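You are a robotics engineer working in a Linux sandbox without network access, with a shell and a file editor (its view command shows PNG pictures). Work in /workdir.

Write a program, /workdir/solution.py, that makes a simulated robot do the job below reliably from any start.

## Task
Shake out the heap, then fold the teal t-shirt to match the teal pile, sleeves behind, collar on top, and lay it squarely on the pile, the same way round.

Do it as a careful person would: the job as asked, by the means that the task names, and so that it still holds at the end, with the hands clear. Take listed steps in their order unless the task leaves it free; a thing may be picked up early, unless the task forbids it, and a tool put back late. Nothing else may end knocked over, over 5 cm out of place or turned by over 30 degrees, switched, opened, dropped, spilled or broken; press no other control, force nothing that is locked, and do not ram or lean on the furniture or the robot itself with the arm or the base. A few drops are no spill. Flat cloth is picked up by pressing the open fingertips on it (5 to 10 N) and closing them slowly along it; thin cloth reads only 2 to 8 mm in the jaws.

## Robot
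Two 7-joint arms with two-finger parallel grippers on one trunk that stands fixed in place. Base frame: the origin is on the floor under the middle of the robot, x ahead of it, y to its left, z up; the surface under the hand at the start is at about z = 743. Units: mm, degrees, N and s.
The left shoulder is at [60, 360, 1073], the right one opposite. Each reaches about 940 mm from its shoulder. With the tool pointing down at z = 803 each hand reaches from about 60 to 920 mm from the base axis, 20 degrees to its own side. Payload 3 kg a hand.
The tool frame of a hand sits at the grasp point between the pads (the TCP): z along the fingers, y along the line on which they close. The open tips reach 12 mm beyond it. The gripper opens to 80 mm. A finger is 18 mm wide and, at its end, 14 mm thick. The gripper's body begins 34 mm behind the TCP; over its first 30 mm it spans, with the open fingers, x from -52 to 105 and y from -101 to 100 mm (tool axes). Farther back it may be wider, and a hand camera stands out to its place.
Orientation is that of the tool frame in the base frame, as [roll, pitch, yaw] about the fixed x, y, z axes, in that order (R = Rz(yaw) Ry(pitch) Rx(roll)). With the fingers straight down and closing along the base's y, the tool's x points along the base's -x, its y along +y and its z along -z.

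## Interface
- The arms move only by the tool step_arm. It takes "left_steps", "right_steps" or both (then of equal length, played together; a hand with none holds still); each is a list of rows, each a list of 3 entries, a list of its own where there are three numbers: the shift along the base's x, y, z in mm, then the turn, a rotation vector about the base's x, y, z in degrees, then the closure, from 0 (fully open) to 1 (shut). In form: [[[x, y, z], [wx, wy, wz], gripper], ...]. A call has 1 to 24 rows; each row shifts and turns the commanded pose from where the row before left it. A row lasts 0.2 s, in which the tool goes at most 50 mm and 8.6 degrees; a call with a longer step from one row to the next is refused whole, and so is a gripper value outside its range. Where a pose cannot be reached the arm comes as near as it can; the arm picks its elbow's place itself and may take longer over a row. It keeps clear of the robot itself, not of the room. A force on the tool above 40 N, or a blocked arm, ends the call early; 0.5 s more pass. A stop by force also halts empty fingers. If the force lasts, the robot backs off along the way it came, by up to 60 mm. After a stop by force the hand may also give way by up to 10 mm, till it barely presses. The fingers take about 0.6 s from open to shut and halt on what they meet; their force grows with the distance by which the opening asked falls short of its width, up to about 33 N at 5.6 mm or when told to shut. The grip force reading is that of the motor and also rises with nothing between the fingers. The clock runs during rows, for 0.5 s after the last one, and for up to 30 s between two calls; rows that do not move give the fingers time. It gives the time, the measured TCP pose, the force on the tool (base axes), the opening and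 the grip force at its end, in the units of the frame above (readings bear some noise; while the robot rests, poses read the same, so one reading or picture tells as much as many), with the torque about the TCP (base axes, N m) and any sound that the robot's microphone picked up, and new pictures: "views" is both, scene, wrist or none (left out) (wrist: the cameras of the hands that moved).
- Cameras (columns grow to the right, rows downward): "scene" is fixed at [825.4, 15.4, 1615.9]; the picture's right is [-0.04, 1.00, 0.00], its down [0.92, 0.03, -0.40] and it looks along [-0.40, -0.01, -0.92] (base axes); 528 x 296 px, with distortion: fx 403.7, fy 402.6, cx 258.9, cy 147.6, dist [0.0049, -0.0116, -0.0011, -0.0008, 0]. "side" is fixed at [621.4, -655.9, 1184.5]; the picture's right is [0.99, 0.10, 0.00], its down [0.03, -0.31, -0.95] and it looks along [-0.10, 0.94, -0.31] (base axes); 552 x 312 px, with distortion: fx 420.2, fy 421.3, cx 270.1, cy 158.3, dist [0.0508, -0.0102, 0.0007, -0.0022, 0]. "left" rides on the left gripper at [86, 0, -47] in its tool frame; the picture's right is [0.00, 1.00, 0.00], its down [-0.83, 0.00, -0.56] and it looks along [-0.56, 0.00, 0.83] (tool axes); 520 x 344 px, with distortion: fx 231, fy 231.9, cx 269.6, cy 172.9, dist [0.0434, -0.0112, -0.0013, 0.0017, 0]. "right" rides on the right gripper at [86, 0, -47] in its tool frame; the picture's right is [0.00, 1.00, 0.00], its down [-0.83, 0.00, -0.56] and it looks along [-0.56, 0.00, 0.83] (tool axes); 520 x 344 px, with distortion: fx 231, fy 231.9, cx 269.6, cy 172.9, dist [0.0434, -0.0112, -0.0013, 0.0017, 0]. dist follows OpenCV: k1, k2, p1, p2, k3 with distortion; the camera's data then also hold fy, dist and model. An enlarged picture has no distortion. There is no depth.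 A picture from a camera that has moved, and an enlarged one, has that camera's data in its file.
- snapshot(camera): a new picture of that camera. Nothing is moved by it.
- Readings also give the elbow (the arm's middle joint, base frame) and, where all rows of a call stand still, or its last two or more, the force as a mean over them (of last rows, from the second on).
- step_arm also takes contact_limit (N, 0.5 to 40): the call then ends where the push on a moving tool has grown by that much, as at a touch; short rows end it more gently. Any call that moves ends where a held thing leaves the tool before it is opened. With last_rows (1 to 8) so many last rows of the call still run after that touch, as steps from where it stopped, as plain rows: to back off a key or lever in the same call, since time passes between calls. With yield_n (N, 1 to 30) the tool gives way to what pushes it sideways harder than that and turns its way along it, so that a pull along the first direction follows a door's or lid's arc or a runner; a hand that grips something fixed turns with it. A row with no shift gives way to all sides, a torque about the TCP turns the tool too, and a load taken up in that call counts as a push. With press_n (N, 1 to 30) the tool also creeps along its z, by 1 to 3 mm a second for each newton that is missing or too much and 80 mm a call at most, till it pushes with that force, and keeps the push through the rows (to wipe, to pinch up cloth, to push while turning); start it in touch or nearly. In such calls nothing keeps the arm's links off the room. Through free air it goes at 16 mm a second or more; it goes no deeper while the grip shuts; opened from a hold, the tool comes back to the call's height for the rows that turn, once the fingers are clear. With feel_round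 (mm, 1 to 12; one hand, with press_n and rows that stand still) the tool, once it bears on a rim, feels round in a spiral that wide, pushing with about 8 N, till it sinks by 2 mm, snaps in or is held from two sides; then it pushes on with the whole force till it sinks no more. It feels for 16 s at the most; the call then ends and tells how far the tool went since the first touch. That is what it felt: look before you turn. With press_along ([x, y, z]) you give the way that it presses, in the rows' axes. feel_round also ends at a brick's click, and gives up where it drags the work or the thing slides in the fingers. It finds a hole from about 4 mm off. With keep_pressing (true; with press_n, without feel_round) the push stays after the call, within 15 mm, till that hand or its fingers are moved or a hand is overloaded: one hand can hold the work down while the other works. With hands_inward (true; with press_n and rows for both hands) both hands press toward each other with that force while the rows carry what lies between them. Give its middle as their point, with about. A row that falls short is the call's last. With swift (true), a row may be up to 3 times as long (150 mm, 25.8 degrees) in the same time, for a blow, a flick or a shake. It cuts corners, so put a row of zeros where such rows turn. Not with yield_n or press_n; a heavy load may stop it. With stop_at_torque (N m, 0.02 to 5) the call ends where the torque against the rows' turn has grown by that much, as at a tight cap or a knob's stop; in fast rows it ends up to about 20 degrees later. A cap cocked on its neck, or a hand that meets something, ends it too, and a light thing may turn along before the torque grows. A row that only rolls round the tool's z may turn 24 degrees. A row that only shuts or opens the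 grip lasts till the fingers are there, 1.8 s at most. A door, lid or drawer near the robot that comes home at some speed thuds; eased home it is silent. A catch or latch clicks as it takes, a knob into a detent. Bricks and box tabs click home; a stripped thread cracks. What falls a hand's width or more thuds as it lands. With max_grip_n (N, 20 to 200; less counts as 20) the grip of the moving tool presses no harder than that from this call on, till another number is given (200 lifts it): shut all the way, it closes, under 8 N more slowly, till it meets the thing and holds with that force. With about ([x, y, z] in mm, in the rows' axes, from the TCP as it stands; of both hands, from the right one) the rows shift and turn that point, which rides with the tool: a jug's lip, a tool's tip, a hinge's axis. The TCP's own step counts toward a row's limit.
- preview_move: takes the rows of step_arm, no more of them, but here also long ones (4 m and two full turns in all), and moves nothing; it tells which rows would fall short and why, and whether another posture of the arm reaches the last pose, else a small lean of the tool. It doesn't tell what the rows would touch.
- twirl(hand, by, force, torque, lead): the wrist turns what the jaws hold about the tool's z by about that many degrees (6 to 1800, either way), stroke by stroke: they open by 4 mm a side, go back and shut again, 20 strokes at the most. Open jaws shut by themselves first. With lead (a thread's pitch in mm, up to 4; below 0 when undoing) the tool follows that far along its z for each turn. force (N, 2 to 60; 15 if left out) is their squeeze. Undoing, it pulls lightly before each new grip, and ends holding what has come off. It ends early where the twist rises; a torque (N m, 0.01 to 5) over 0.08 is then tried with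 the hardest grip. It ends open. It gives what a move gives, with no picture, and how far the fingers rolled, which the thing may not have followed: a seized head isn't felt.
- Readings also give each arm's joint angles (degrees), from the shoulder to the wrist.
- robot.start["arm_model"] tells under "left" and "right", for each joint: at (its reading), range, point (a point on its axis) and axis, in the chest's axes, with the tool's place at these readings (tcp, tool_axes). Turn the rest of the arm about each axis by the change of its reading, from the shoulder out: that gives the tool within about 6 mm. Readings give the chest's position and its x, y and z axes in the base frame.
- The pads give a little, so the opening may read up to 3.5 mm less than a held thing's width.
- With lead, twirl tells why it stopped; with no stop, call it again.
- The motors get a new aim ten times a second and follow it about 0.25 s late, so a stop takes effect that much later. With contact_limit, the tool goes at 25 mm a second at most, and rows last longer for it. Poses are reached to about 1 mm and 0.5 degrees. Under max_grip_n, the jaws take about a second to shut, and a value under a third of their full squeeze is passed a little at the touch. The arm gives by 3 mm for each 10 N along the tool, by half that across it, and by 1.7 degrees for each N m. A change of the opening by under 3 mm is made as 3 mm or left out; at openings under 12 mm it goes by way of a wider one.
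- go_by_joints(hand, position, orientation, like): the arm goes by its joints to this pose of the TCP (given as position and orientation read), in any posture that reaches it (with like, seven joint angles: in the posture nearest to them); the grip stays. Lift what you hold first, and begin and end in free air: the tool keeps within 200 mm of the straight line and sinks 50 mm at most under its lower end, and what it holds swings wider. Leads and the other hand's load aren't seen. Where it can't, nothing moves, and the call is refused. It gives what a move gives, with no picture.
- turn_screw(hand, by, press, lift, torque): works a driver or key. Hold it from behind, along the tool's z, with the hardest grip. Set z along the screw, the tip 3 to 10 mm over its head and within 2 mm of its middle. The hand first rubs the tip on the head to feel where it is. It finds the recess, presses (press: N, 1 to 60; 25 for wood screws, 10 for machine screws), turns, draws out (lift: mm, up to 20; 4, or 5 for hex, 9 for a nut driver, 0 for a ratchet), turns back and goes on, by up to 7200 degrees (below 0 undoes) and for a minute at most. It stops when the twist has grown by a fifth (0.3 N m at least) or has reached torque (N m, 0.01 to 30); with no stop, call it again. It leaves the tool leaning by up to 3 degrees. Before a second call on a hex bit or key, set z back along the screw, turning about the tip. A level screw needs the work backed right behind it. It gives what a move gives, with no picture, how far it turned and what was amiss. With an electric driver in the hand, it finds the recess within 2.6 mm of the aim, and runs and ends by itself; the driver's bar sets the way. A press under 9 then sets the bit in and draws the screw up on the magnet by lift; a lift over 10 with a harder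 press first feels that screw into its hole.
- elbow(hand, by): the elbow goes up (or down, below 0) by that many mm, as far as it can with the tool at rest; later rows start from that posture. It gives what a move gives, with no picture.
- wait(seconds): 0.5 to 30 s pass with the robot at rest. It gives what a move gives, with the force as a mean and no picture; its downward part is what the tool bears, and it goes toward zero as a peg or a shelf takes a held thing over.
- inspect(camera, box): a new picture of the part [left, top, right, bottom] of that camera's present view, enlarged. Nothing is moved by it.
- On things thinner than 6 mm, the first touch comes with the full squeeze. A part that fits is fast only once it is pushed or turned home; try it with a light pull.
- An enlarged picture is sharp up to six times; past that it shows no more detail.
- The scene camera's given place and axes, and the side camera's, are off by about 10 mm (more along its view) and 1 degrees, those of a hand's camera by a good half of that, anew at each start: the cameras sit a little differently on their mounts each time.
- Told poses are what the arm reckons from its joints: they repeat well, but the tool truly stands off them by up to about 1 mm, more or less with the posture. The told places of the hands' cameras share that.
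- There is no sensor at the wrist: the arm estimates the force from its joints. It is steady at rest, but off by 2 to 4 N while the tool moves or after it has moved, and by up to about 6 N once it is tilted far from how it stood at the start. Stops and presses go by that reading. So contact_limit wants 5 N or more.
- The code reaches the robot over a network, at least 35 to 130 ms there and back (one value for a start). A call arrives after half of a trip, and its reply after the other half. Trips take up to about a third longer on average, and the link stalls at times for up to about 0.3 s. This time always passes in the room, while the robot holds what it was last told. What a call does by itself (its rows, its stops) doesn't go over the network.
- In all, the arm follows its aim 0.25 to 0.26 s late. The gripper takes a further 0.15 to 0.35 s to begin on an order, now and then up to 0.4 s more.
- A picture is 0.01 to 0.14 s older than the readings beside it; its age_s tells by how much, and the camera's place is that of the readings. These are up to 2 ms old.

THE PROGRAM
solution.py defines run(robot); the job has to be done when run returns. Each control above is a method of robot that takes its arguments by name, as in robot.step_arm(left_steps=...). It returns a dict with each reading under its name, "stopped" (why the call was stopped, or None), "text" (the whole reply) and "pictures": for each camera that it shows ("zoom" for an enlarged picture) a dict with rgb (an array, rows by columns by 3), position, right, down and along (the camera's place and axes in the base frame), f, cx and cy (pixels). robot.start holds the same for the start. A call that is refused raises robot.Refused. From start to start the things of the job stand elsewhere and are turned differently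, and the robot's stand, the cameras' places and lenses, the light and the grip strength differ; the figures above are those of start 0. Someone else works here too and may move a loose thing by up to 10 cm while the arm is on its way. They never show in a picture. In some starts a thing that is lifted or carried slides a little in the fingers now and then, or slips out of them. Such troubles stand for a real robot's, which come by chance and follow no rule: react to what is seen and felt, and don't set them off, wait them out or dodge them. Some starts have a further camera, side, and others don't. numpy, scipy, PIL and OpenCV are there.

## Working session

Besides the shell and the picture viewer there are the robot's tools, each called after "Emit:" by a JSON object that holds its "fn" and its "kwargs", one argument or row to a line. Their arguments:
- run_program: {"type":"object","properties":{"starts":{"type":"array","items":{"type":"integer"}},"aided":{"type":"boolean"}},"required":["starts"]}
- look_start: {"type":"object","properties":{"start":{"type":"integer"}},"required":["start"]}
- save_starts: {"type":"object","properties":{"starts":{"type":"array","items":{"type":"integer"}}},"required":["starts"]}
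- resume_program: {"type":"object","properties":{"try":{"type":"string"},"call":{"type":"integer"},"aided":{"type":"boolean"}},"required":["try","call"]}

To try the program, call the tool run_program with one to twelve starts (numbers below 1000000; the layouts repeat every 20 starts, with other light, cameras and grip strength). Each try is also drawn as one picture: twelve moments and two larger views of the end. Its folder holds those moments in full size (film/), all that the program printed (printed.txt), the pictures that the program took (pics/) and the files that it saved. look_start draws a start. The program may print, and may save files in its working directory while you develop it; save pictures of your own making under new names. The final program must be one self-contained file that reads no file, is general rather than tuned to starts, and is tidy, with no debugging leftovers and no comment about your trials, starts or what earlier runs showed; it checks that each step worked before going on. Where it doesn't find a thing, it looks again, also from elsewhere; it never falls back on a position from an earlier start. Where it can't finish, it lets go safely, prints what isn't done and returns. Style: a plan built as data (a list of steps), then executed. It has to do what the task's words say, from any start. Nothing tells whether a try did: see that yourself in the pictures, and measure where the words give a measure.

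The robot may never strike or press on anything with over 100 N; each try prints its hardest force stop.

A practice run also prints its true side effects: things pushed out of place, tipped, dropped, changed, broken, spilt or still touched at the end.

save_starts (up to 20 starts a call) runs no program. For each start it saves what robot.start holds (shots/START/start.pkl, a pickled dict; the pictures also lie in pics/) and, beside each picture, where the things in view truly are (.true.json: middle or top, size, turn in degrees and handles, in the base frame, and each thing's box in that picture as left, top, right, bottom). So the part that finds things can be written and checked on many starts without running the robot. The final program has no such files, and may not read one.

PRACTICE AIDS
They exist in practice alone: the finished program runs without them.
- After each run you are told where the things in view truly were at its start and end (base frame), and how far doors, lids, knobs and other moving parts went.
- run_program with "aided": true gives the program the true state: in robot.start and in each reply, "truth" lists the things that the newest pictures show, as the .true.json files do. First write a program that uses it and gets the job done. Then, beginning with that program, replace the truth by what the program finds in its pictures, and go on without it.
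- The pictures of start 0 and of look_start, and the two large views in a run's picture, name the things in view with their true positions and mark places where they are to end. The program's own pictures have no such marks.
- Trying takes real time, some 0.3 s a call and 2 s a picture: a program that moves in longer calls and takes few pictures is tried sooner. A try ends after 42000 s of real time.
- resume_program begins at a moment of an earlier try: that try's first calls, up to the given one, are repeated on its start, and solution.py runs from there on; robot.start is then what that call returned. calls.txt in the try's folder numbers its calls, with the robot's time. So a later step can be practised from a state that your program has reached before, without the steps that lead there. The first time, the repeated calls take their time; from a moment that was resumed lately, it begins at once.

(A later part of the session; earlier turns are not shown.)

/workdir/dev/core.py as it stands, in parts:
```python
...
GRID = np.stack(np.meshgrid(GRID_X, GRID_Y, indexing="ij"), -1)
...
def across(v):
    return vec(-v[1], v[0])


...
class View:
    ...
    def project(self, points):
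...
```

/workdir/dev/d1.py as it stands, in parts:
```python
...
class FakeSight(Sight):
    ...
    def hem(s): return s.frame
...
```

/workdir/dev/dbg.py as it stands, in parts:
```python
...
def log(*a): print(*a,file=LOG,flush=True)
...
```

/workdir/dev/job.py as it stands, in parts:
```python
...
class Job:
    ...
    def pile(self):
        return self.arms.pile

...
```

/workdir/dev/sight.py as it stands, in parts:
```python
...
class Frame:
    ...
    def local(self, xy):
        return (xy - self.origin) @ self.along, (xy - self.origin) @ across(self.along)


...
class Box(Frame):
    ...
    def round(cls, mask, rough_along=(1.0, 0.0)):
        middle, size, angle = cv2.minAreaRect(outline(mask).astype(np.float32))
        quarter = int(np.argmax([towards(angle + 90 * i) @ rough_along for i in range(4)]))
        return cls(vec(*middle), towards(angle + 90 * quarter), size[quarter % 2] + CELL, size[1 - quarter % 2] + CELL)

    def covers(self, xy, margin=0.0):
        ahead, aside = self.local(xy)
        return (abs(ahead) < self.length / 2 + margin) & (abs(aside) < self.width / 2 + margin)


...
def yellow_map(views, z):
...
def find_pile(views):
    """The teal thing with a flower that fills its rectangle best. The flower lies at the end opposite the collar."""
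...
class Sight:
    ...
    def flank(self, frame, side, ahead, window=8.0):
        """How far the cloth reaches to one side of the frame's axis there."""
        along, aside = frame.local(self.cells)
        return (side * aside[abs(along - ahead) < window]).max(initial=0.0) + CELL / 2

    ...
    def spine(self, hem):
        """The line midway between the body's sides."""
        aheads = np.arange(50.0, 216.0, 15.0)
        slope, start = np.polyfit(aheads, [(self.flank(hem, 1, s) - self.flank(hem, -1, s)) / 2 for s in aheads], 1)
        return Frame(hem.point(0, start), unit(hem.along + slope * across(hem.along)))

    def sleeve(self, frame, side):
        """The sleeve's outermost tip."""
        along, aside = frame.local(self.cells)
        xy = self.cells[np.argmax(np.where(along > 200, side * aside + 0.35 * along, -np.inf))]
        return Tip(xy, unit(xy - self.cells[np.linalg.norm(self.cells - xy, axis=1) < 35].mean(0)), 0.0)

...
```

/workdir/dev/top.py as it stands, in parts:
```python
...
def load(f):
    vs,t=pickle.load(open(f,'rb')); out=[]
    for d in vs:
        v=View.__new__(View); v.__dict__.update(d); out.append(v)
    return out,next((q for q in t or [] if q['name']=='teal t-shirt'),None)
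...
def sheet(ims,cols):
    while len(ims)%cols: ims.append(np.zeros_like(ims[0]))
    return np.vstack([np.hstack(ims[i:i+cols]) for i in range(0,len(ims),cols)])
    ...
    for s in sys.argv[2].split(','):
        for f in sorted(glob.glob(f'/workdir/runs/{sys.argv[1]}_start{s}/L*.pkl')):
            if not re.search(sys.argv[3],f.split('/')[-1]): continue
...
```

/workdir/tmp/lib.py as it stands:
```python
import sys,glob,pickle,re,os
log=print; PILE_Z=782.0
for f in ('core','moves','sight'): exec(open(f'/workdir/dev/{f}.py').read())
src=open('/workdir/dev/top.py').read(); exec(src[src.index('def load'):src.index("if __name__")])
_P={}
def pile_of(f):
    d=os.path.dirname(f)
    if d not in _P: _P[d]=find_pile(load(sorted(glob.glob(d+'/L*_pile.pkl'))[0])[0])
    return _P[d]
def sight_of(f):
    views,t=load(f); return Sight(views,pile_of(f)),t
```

```bash
cd /workdir && python3 dev/top.py 022 8,13 'survey|op|flat|side' 2.4 '(330,330)'
```

```text
(no output)
```

View /workdir/v/t.png

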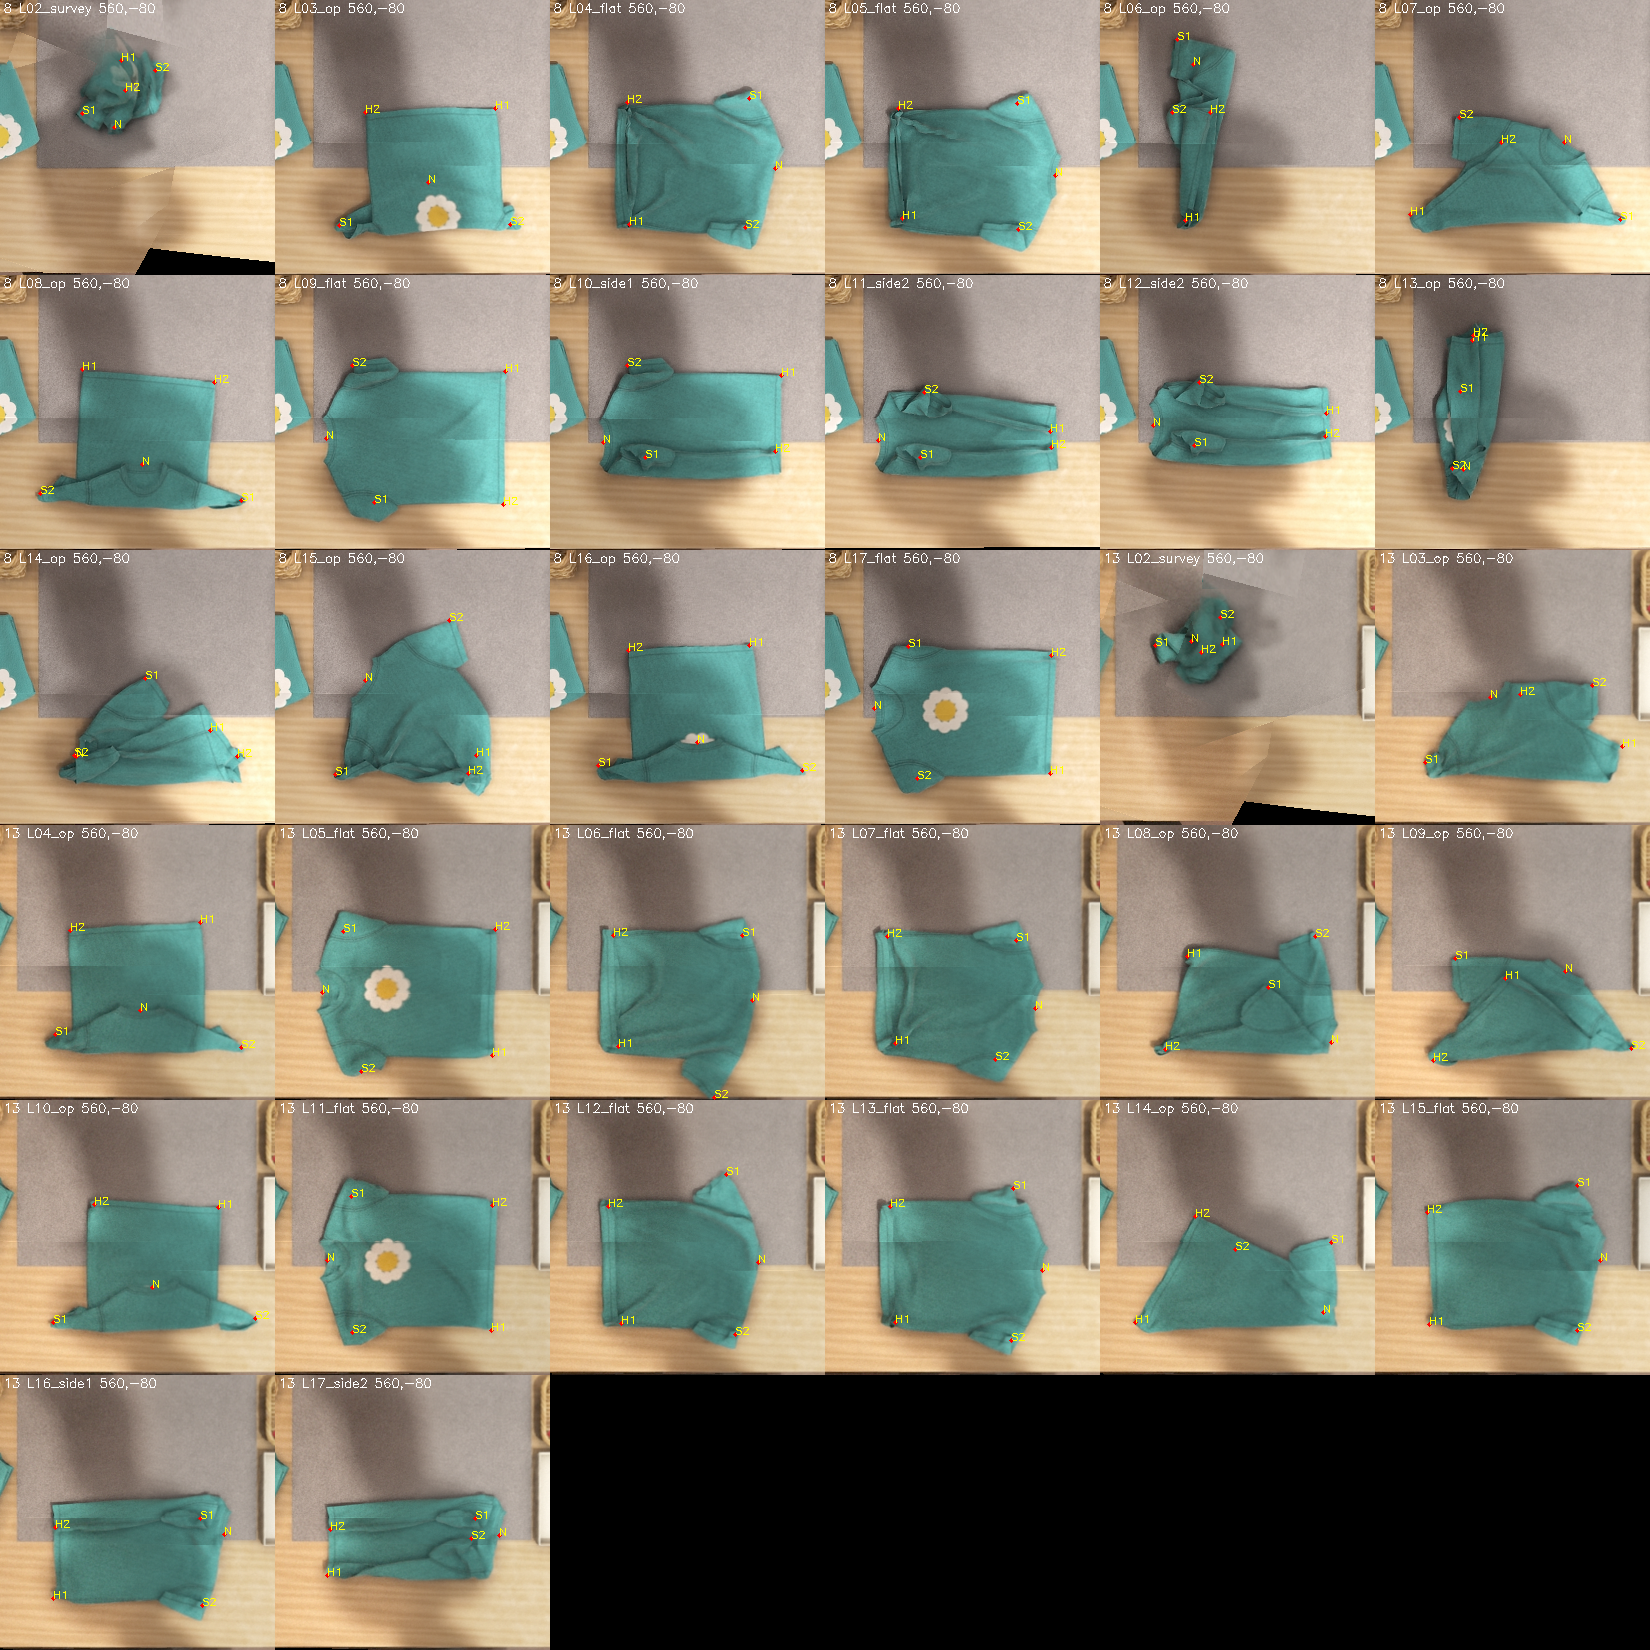

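```bash
cd /workdir && cat > tmp/o.py <<'E'
"""o.py run starts: jaw readings after each closing, by step"""
import sys,re
for s in sys.argv[2].split(','):
    out=[];cur=[];last=None;nl=0
    for l in open(f'/workdir/runs/{sys.argv[1]}_start{s}/log.txt'):
        m=re.match(r'\[(\d+) .*?\] (\S+) n\d+.*? o([\d.]+)/.*? o([\d.]+)/',l)
        if m:
            if m[2]=='nip/wait': last=m[3]+'/'+m[4]
            elif last: cur.append(last); last=None
        if l.startswith('LOOK'): nl=l.split()[1]
        if l.startswith('STEP'): out.append(f"{l.split()[1]}{nl}{'+' if 'True' in l else '-'} {' '.join(cur)}"); cur=[]
    print(s,' | '.join(out[1:20]))
E
python3 tmp/o.py 022 0,1,3,6,14,16,4,8,2,5,10,13 | cut -c1-330; python3 dev/top.py 022 4,2,5,10 'op|flat|side2|half' 2.2 '(290,300)'
```

```text
0 op3+ 5.0/4.6 | flat4+ 3.1/4.0 | side15+ 4.2/3.6 | side26+ 5.7/4.2 | half7+ 4.2/5.7 | end10+ 7.3/6.1 8.6/6.3
1 op3+ 4.3/5.0 | flat4+ 2.8/3.7 | side15+ 4.3/2.5 | side26+ 3.4/2.2 | half7+ 4.0/4.3 | end10+ 8.1/7.1 6.5/7.8
3 op3+ 4.0/5.1 | flat4+ 3.6/2.9 | side15+ 5.0/3.8 | side26+ 5.4/4.0 | half7+ 5.5/3.6 | end9+ 1.9/80.0 2.9/80.0
6 op3+ 4.6/4.9 | flat4+ 4.1/4.1 | side15+ 5.2/3.8 | side26+ 2.9/2.6 | half7+ 4.6/4.3 | end10+ 7.5/8.7 13.9/7.5
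14 op3+ 4.3/4.3 | flat4+ 4.0/4.0 | side15+ 3.2/2.9 | side26+ 3.2/4.0 | half7+ 4.0/4.0 | end10- 5.8/5.8 | op11-  | op12-  | op13-  | op14-  | op15-  | op16-  | op17-  | op18-  | op19- 
16 op3+ 4.7/7.2 | flat4+ 4.4/5.2 | side15+ 5.4/3.9 | side26+ 3.6/4.0 | half7+ 3.9/4.3 | end9+ 4.1/80.0
4 op3+ 4.2/5.0 | flat4+ 3.8/3.6 | side15+ 2.0/2.8 | side26+ 3.8/2.4 | half7+ 3.6/2.4 | end10+ 10.8/7.6 4.0/4.8
8 op3+ 6.3/4.2 | flat4- 5.1/3.2 | flat5- 6.5/4.6 | op6- 6.5/4.9 | op7- 5.5/4.2 | op8+ 6.3/3.8 | flat9+ 5.1/4.8 | side110+ 4.8/4.2 | side211- 3.0/4.4 | side212- 4.6/3.4 | op13- 7.0/4.9 | op14- 6.3/6.3 | op15- 4.2/3.8 | op16+ 4.2/4.2 | flat17- 3.2/2.3
2 op3- 5.5/6.0 | op4+ 6.0/4.3 | flat5- 3.6/3.6 | flat6- 3.8/3.4 | flat7+ 4.3/4.3 | side18+ 2.9/3.6 | side29+ 3.4/4.1 | half10+ 4.1/4.3 | end13+ 7.9/7.0 12.0/11.5
5 op3- 4.3/6.0 | op4+ 3.9/5.3 | flat5+ 3.6/3.2 | side16+ 4.2/3.2 | side27+ 4.0/3.4 | half8+ 4.9/4.4 | end11- 9.4/8.1 7.5/8.1
10 op3- 6.2/6.2 | op4- 4.8/4.5 | op5+ 4.2/4.2 | flat6- 3.1/3.4 | flat7+ 3.9/2.8 | side18+ 3.4/5.9 | side29+ 3.6/3.4 | half10+ 5.3/5.0 | end12+ 3.9/79.8
13 op3- 5.2/4.9 | op4+ 5.2/3.8 | flat5- 2.5/4.1 | flat6- 2.5/4.5 | flat7- 4.9/5.9 | op8- 4.9/3.2 | op9- 4.3/3.6 | op10+ 3.6/3.8 | flat11- 4.3/2.3 | flat12- 4.7/3.4 | flat13- 4.9/4.7 | op14+ 4.5/3.4 | flat15+ 4.0/3.2 | side116+ 3.6/4.7 | side217+ 3.8/3.2
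```

View /workdir/v/t.png

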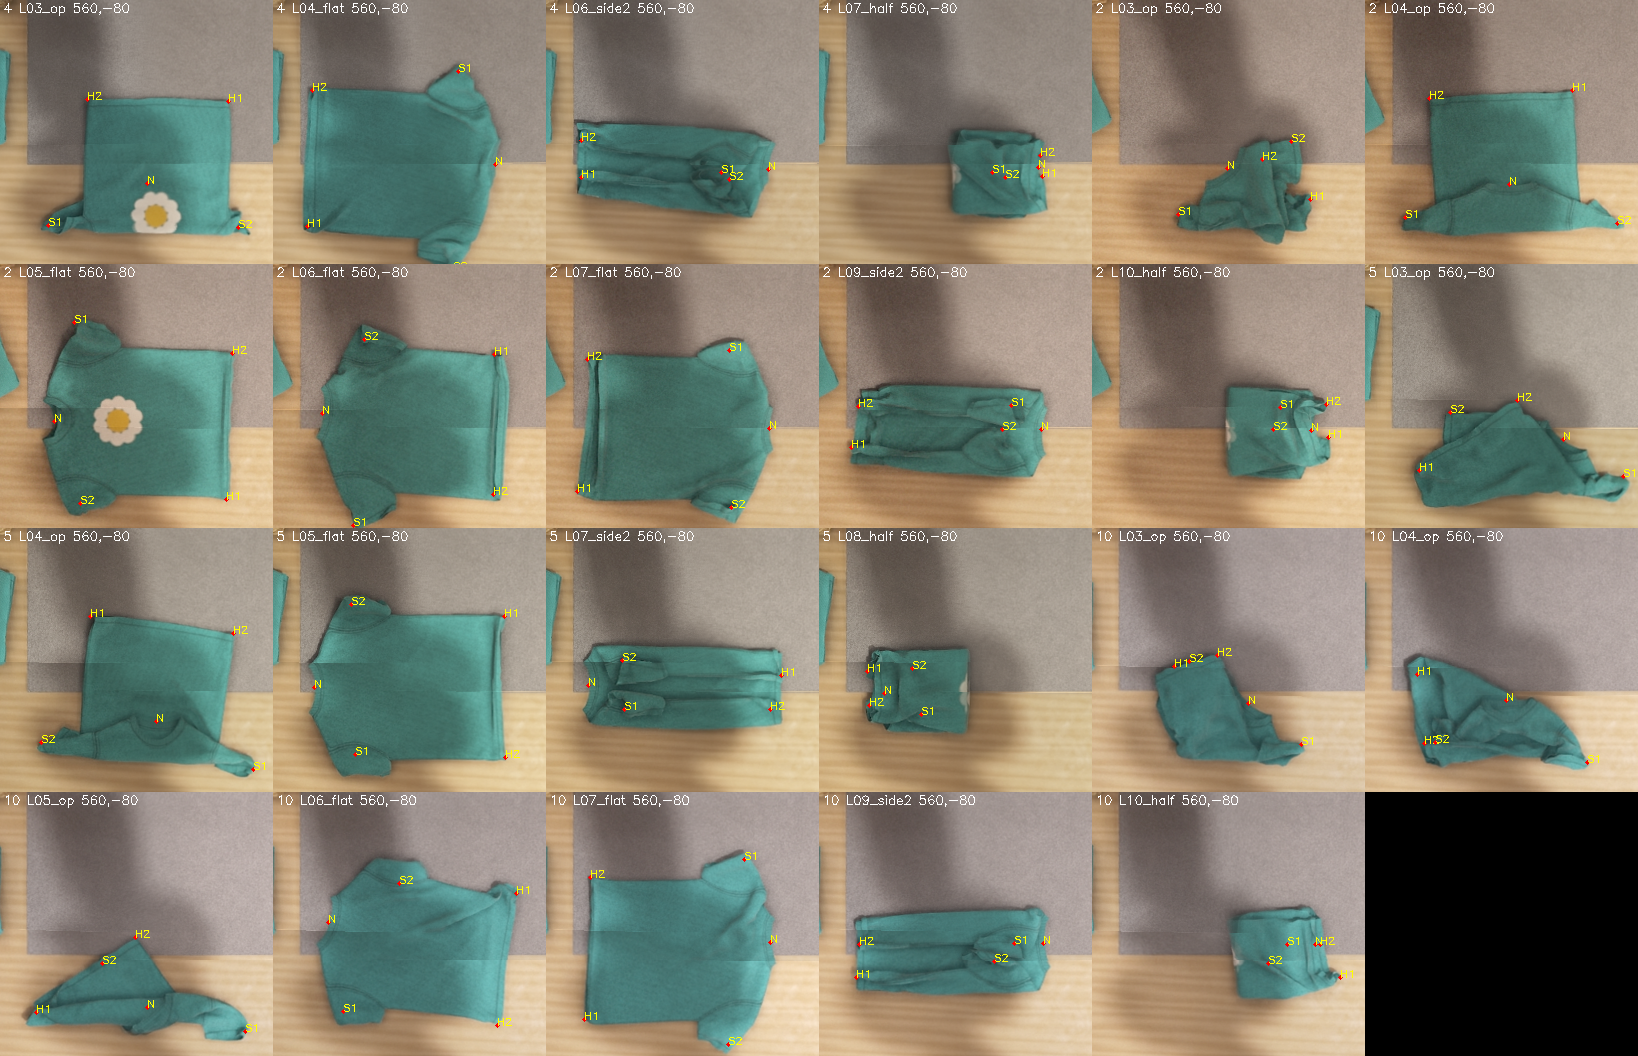

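```bash
cd /workdir && for n in $(grep -n "^TROUBLE" runs/022_start8/log.txt | cut -d: -f1); do sed -n "$((n-15)),$((n))p" runs/022_start8/log.txt | grep "^\[\|^TR\|^tr" | sed 's/E\[[^]]*\]//g' | cut -c1-230; done; cat > tmp/s2.py <<'E'
import sys; exec(open('/workdir/tmp/lib.py').read())
d='/workdir/runs/022_start8/'
g,t=sight_of(d+'L09_flat.pkl'); sp=g.spine(g.hem())
for f in ('L09_flat','L10_side1','L11_side2','L12_side2'):
    g,t=sight_of(d+f+'.pkl'); print(f,[[round(g.flank(sp,s,a,20)) for a in range(30,380,40)] for s in (1,-1)], [tuple(map(round,sp.local(np.array(p[:2])))) for p in t['own_corners']], tuple(map(round,sp.local(g.sleeve(sp,-1).xy))))
E
python3 tmp/s2.py; echo; for s in 0 1 3 6 14 16 4 2 5 10 13; do grep "stretch" runs/022_start$s/log.txt | python3 -c "
import sys,re,math
print($s,[ (round(math.dist(eval(m[1])[:2],eval(m[3])[:2])),round(math.dist(eval(m[2])[:2],eval(m[4])[:2])),'S'*('stopped' in l or 'ended' in l or 'contact' in l.split('| r')[1])) for l in sys.stdin for m in [re.search(r'\| l (\[.*?\]) F(\[.*?\]).*\| r (\[.*?\]) F(\[.*?\])',l)]][:12])" | tr -d "' "; done
```

```text
[88  1755s  138.6] nip/wait n0 c0.0 seconds | l [362, 77, 756.0] F[1.6, -1.0, 6.7] o6.5/8  | r [514, -291, 758.0] F[-0.3, 0.4, 6.5] o4.9/4  
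[89  1778s  139.7] nip/wait n0 c0.0 seconds | l [362, 77, 756.0] F[1.4, -0.9, 6.9] o6.5/8  | r [514, -291, 758.0] F[-0.2, 0.4, 6.5] o4.9/4  
[90  1803s  140.7] nip/wait n0 c0.0 seconds | l [362, 77, 756.0] F[1.4, -1.0, 6.8] o6.5/8  | r [514, -291, 758.0] F[-0.2, 0.4, 6.5] o4.9/5  
[91  1842s  142.7] spread_any/spread n5 c0.0 swift | l [569, 145, 1197.3] F[-0.1, -2.9, -1.7] o6.1/7  | r [569, -284, 1197.7] F[-0.3, 1.0, -1.5] o4.2/3  
[92  1877s  144.3] spread/stretch n7 c0.0 contact_limit | l [570, 175, 1198.8] F[0.6, -3.0, -1.8] o6.1/7  | r [569, -315, 1198.1] F[-1.1, 1.7, 0.2] o0.0/18  stopped in row 4 (right hand): the held thing left the tool; the commande
TROUBLE the cloth slipped out
[227  4228s  337.0] nip/wait n0 c0.0 seconds | l [612, 80, 759.0] F[1.8, -6.0, 5.8] o7.0/5  | r [467, -286, 758.6] F[-2.0, -0.5, 3.9] o4.9/4  
[228  4242s  338.1] nip/wait n0 c0.0 seconds | l [612, 80, 759.0] F[1.8, -6.0, 5.7] o7.0/5  | r [467, -286, 758.6] F[-2.0, -0.5, 3.9] o4.9/4  
[229  4256s  339.1] nip/wait n0 c0.0 seconds | l [612, 80, 759.0] F[1.9, -6.1, 5.8] o7.0/5  | r [467, -286, 758.6] F[-2.0, -0.5, 3.9] o4.9/4  
[230  4280s  340.9] spread_any/spread n5 c0.0 swift | l [569, 143, 1196.2] F[1.2, -3.7, -0.7] o3.6/22  | r [569, -282, 1198.2] F[-0.9, 1.3, -0.3] o4.8/3  
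[231  4301s  342.9] spread/stretch n6 c0.0 contact_limit | l [570, 176, 1199.0] F[1.3, -2.8, -2.3] o3.6/22  | r [570, -317, 1199.1] F[0.0, 1.6, -0.3] o0.0/18  stopped in row 4 (right hand): the held thing left the tool; the comman
TROUBLE the cloth slipped out
L09_flat [[158, 157, 157, 157, 159, 163, 193, 201, 193], [158, 157, 157, 157, 159, 159, 191, 191, 187]] [(-5, -159), (0, 159), (311, 156), (364, -172)] (358, -182)
L10_side1 [[91, 95, 97, 99, 99, 97, 97, 95, 93], [155, 155, 155, 155, 157, 157, 191, 191, 187]] [(-7, -150), (8, 32), (321, 49), (364, -173)] (358, -182)
L11_side2 [[85, 89, 91, 93, 93, 93, 93, 93, 91], [82, 87, 91, 99, 101, 103, 109, 123, 109]] [(9, -15), (5, 23), (319, 48), (310, -109)] (395, -106)
L12_side2 [[57, 63, 65, 67, 67, 67, 65, 63, 61], [122, 119, 121, 123, 125, 125, 131, 147, 133]] [(5, -58), (9, -3), (322, 18), (311, -132)] (391, -130)

0[(337,1,),(434,3,S),(319,7,)]
1[(349,1,),(443,6,S),(319,7,)]
3[(349,1,),(449,6,S),(319,5,)]
6[(349,3,),(444,5,S),(295,5,S)]
14[(347,3,),(452,8,S),(304,10,S)]
16[(351,2,),(459,5,S),(289,2,S)]
4[(348,2,),(451,6,S),(319,5,)]
2[(254,5,S),(425,3,),(471,6,S),(319,6,),(312,7,S),(311,6,S)]
5[(317,1,),(436,5,),(472,10,S),(466,8,S),(319,9,)]
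10[(276,7,S),(347,3,S),(510,8,S),(296,7,S),(313,7,S)]Traceback (most recent call last):
  File "<string>", line 3, in <module>
    print(13,[ (round(math.dist(eval(m[1])[:2],eval(m[3])[:2])),round(math.dist(eval(m[2])[:2],eval(m[4])[:2])),'S'*('stopped' in l or 'ended' in l or 'contact' in l.split('| r')[1])) for l in sys.stdin for m in [re.search(r'\| l (\[.*?\]) F(\[.*?\]).*\| r (\[.*?\]) F(\[.*?\])',l)]][:12])
                                     ~^^^
TypeError: 'NoneType' object is not subscriptable
```

```bash
cd /workdir && cat > tmp/q.py <<'E'
import sys; exec(open('/workdir/tmp/lib.py').read())
def patch(view,frame,z,image):
    a,b=np.meshgrid(np.arange(170.,-171,-1),np.arange(150.,-151,-1),indexing='ij')
    xy=frame.origin+a[...,None]*frame.along+b[...,None]*across(frame.along)
    px=view.project(np.dstack([xy,np.full(a.shape,z)])).astype(np.float32)
    return cv2.remap(image.astype(np.float32),px[...,0],px[...,1],cv2.INTER_CUBIC)
def seams(view,frame,z):
    g=np.log(np.maximum(patch(view,frame,z,view.rgb[...,1]),0)+5)
    d=cv2.GaussianBlur(g,(0,0),1.0)-cv2.medianBlur(cv2.GaussianBlur(g,(0,0),3.0),5)
    return cv2.GaussianBlur(np.clip(d,-0.05,0.0),(0,0),1.2)
ims=[]
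for s in sys.argv[2].split(','):
  fs=sorted(glob.glob(f'/workdir/runs/{sys.argv[1]}_start{s}/L*.pkl'))
  for i,f in enumerate(fs):
    if 'pile' in f: pv=load(f)[0][0]; pile=find_pile([pv]) or pile
    if not f.endswith('end.pkl'): continue
    vs,t=load(f)
    if vs[0].place[1]<200: continue
    A=seams(pv,pile,779.); B=seams(vs[0],pile,792.)
    T=A[170-78:170-22,150-58:150+59]; R=cv2.matchTemplate(B,T,cv2.TM_CCOEFF_NORMED); j=np.unravel_index(R.argmax(),R.shape)
    ya=GRID[yellow_map([pv],780.)&pile.covers(GRID)]; yb=GRID[yellow_map(vs[:1],800.)&pile.covers(GRID,30)]
    print(s,f[-11:-4],'collar',92-j[0],92-j[1],'%.2f'%R.max(),'true neck',np.round(pile.local(np.array(t['neck'][:2]))),'daisy',np.round(pile.local(ya.mean(0))),len(ya),np.round(pile.local(yb.mean(0))),len(yb))
    if len(ims)<10: ims+= [np.dstack([np.clip(255+5000*X,0,255).astype(np.uint8)]*3) for X in ((A,B) if s=='1' else (B,))]
cv2.imwrite('/workdir/v/t.png',sheet(ims[:10],5))
E
python3 tmp/q.py 022 1,0,6,14,4,2,5,16 2>&1 | tail -20
```

```text
1 L09_end collar -21 6 0.45 true neck [73.  2.] daisy [-59.  -1.] 403 [-69.  -1.] 367
1 L10_end collar -27 5 0.42 true neck [68.  3.] daisy [-59.  -1.] 403 [-81.  -1.] 394
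0 L09_end collar -42 -11 0.40 true neck [ 49. -16.] daisy [-59.   0.] 430 [-83.  -3.] 281
0 L10_end collar 3 -13 0.49 true neck [ 36. -22.] daisy [-59.   0.] 430 [-97.  -7.] 381
6 L09_end collar -24 -47 0.37 true neck [ 66. -31.] daisy [-60.   0.] 430 [-83.  -5.] 318
6 L10_end collar -56 -32 0.36 true neck [ 43. -30.] daisy [-60.   0.] 430 [-105.   -6.] 250
14 L09_end collar -167 9 0.45 true neck [81. -3.] daisy [-60.  -0.] 428 [-68.  10.] 369
4 L09_end collar -32 6 0.40 true neck [65. -1.] daisy [-59.  -1.] 420 [-86.  -7.] 347
4 L10_end collar -41 -2 0.44 true neck [64. -8.] daisy [-59.  -1.] 420 [-95.  -7.] 296
2 L12_end collar -190 -10 0.33 true neck [47. 10.] daisy [-60.   0.] 442 [-93.  -5.] 349
2 L13_end collar -66 12 0.46 true neck [34.  9.] daisy [-60.   0.] 442 [-111.   -5.] 181
5 L10_end collar -28 4 0.49 true neck [70.  3.] daisy [-60.  -0.] 436 [-83.   4.] 368
16 L09_end collar -144 7 0.32 true neck [ 53. -48.] daisy [-60.   0.] 423 [-75.  -4.] 31
```

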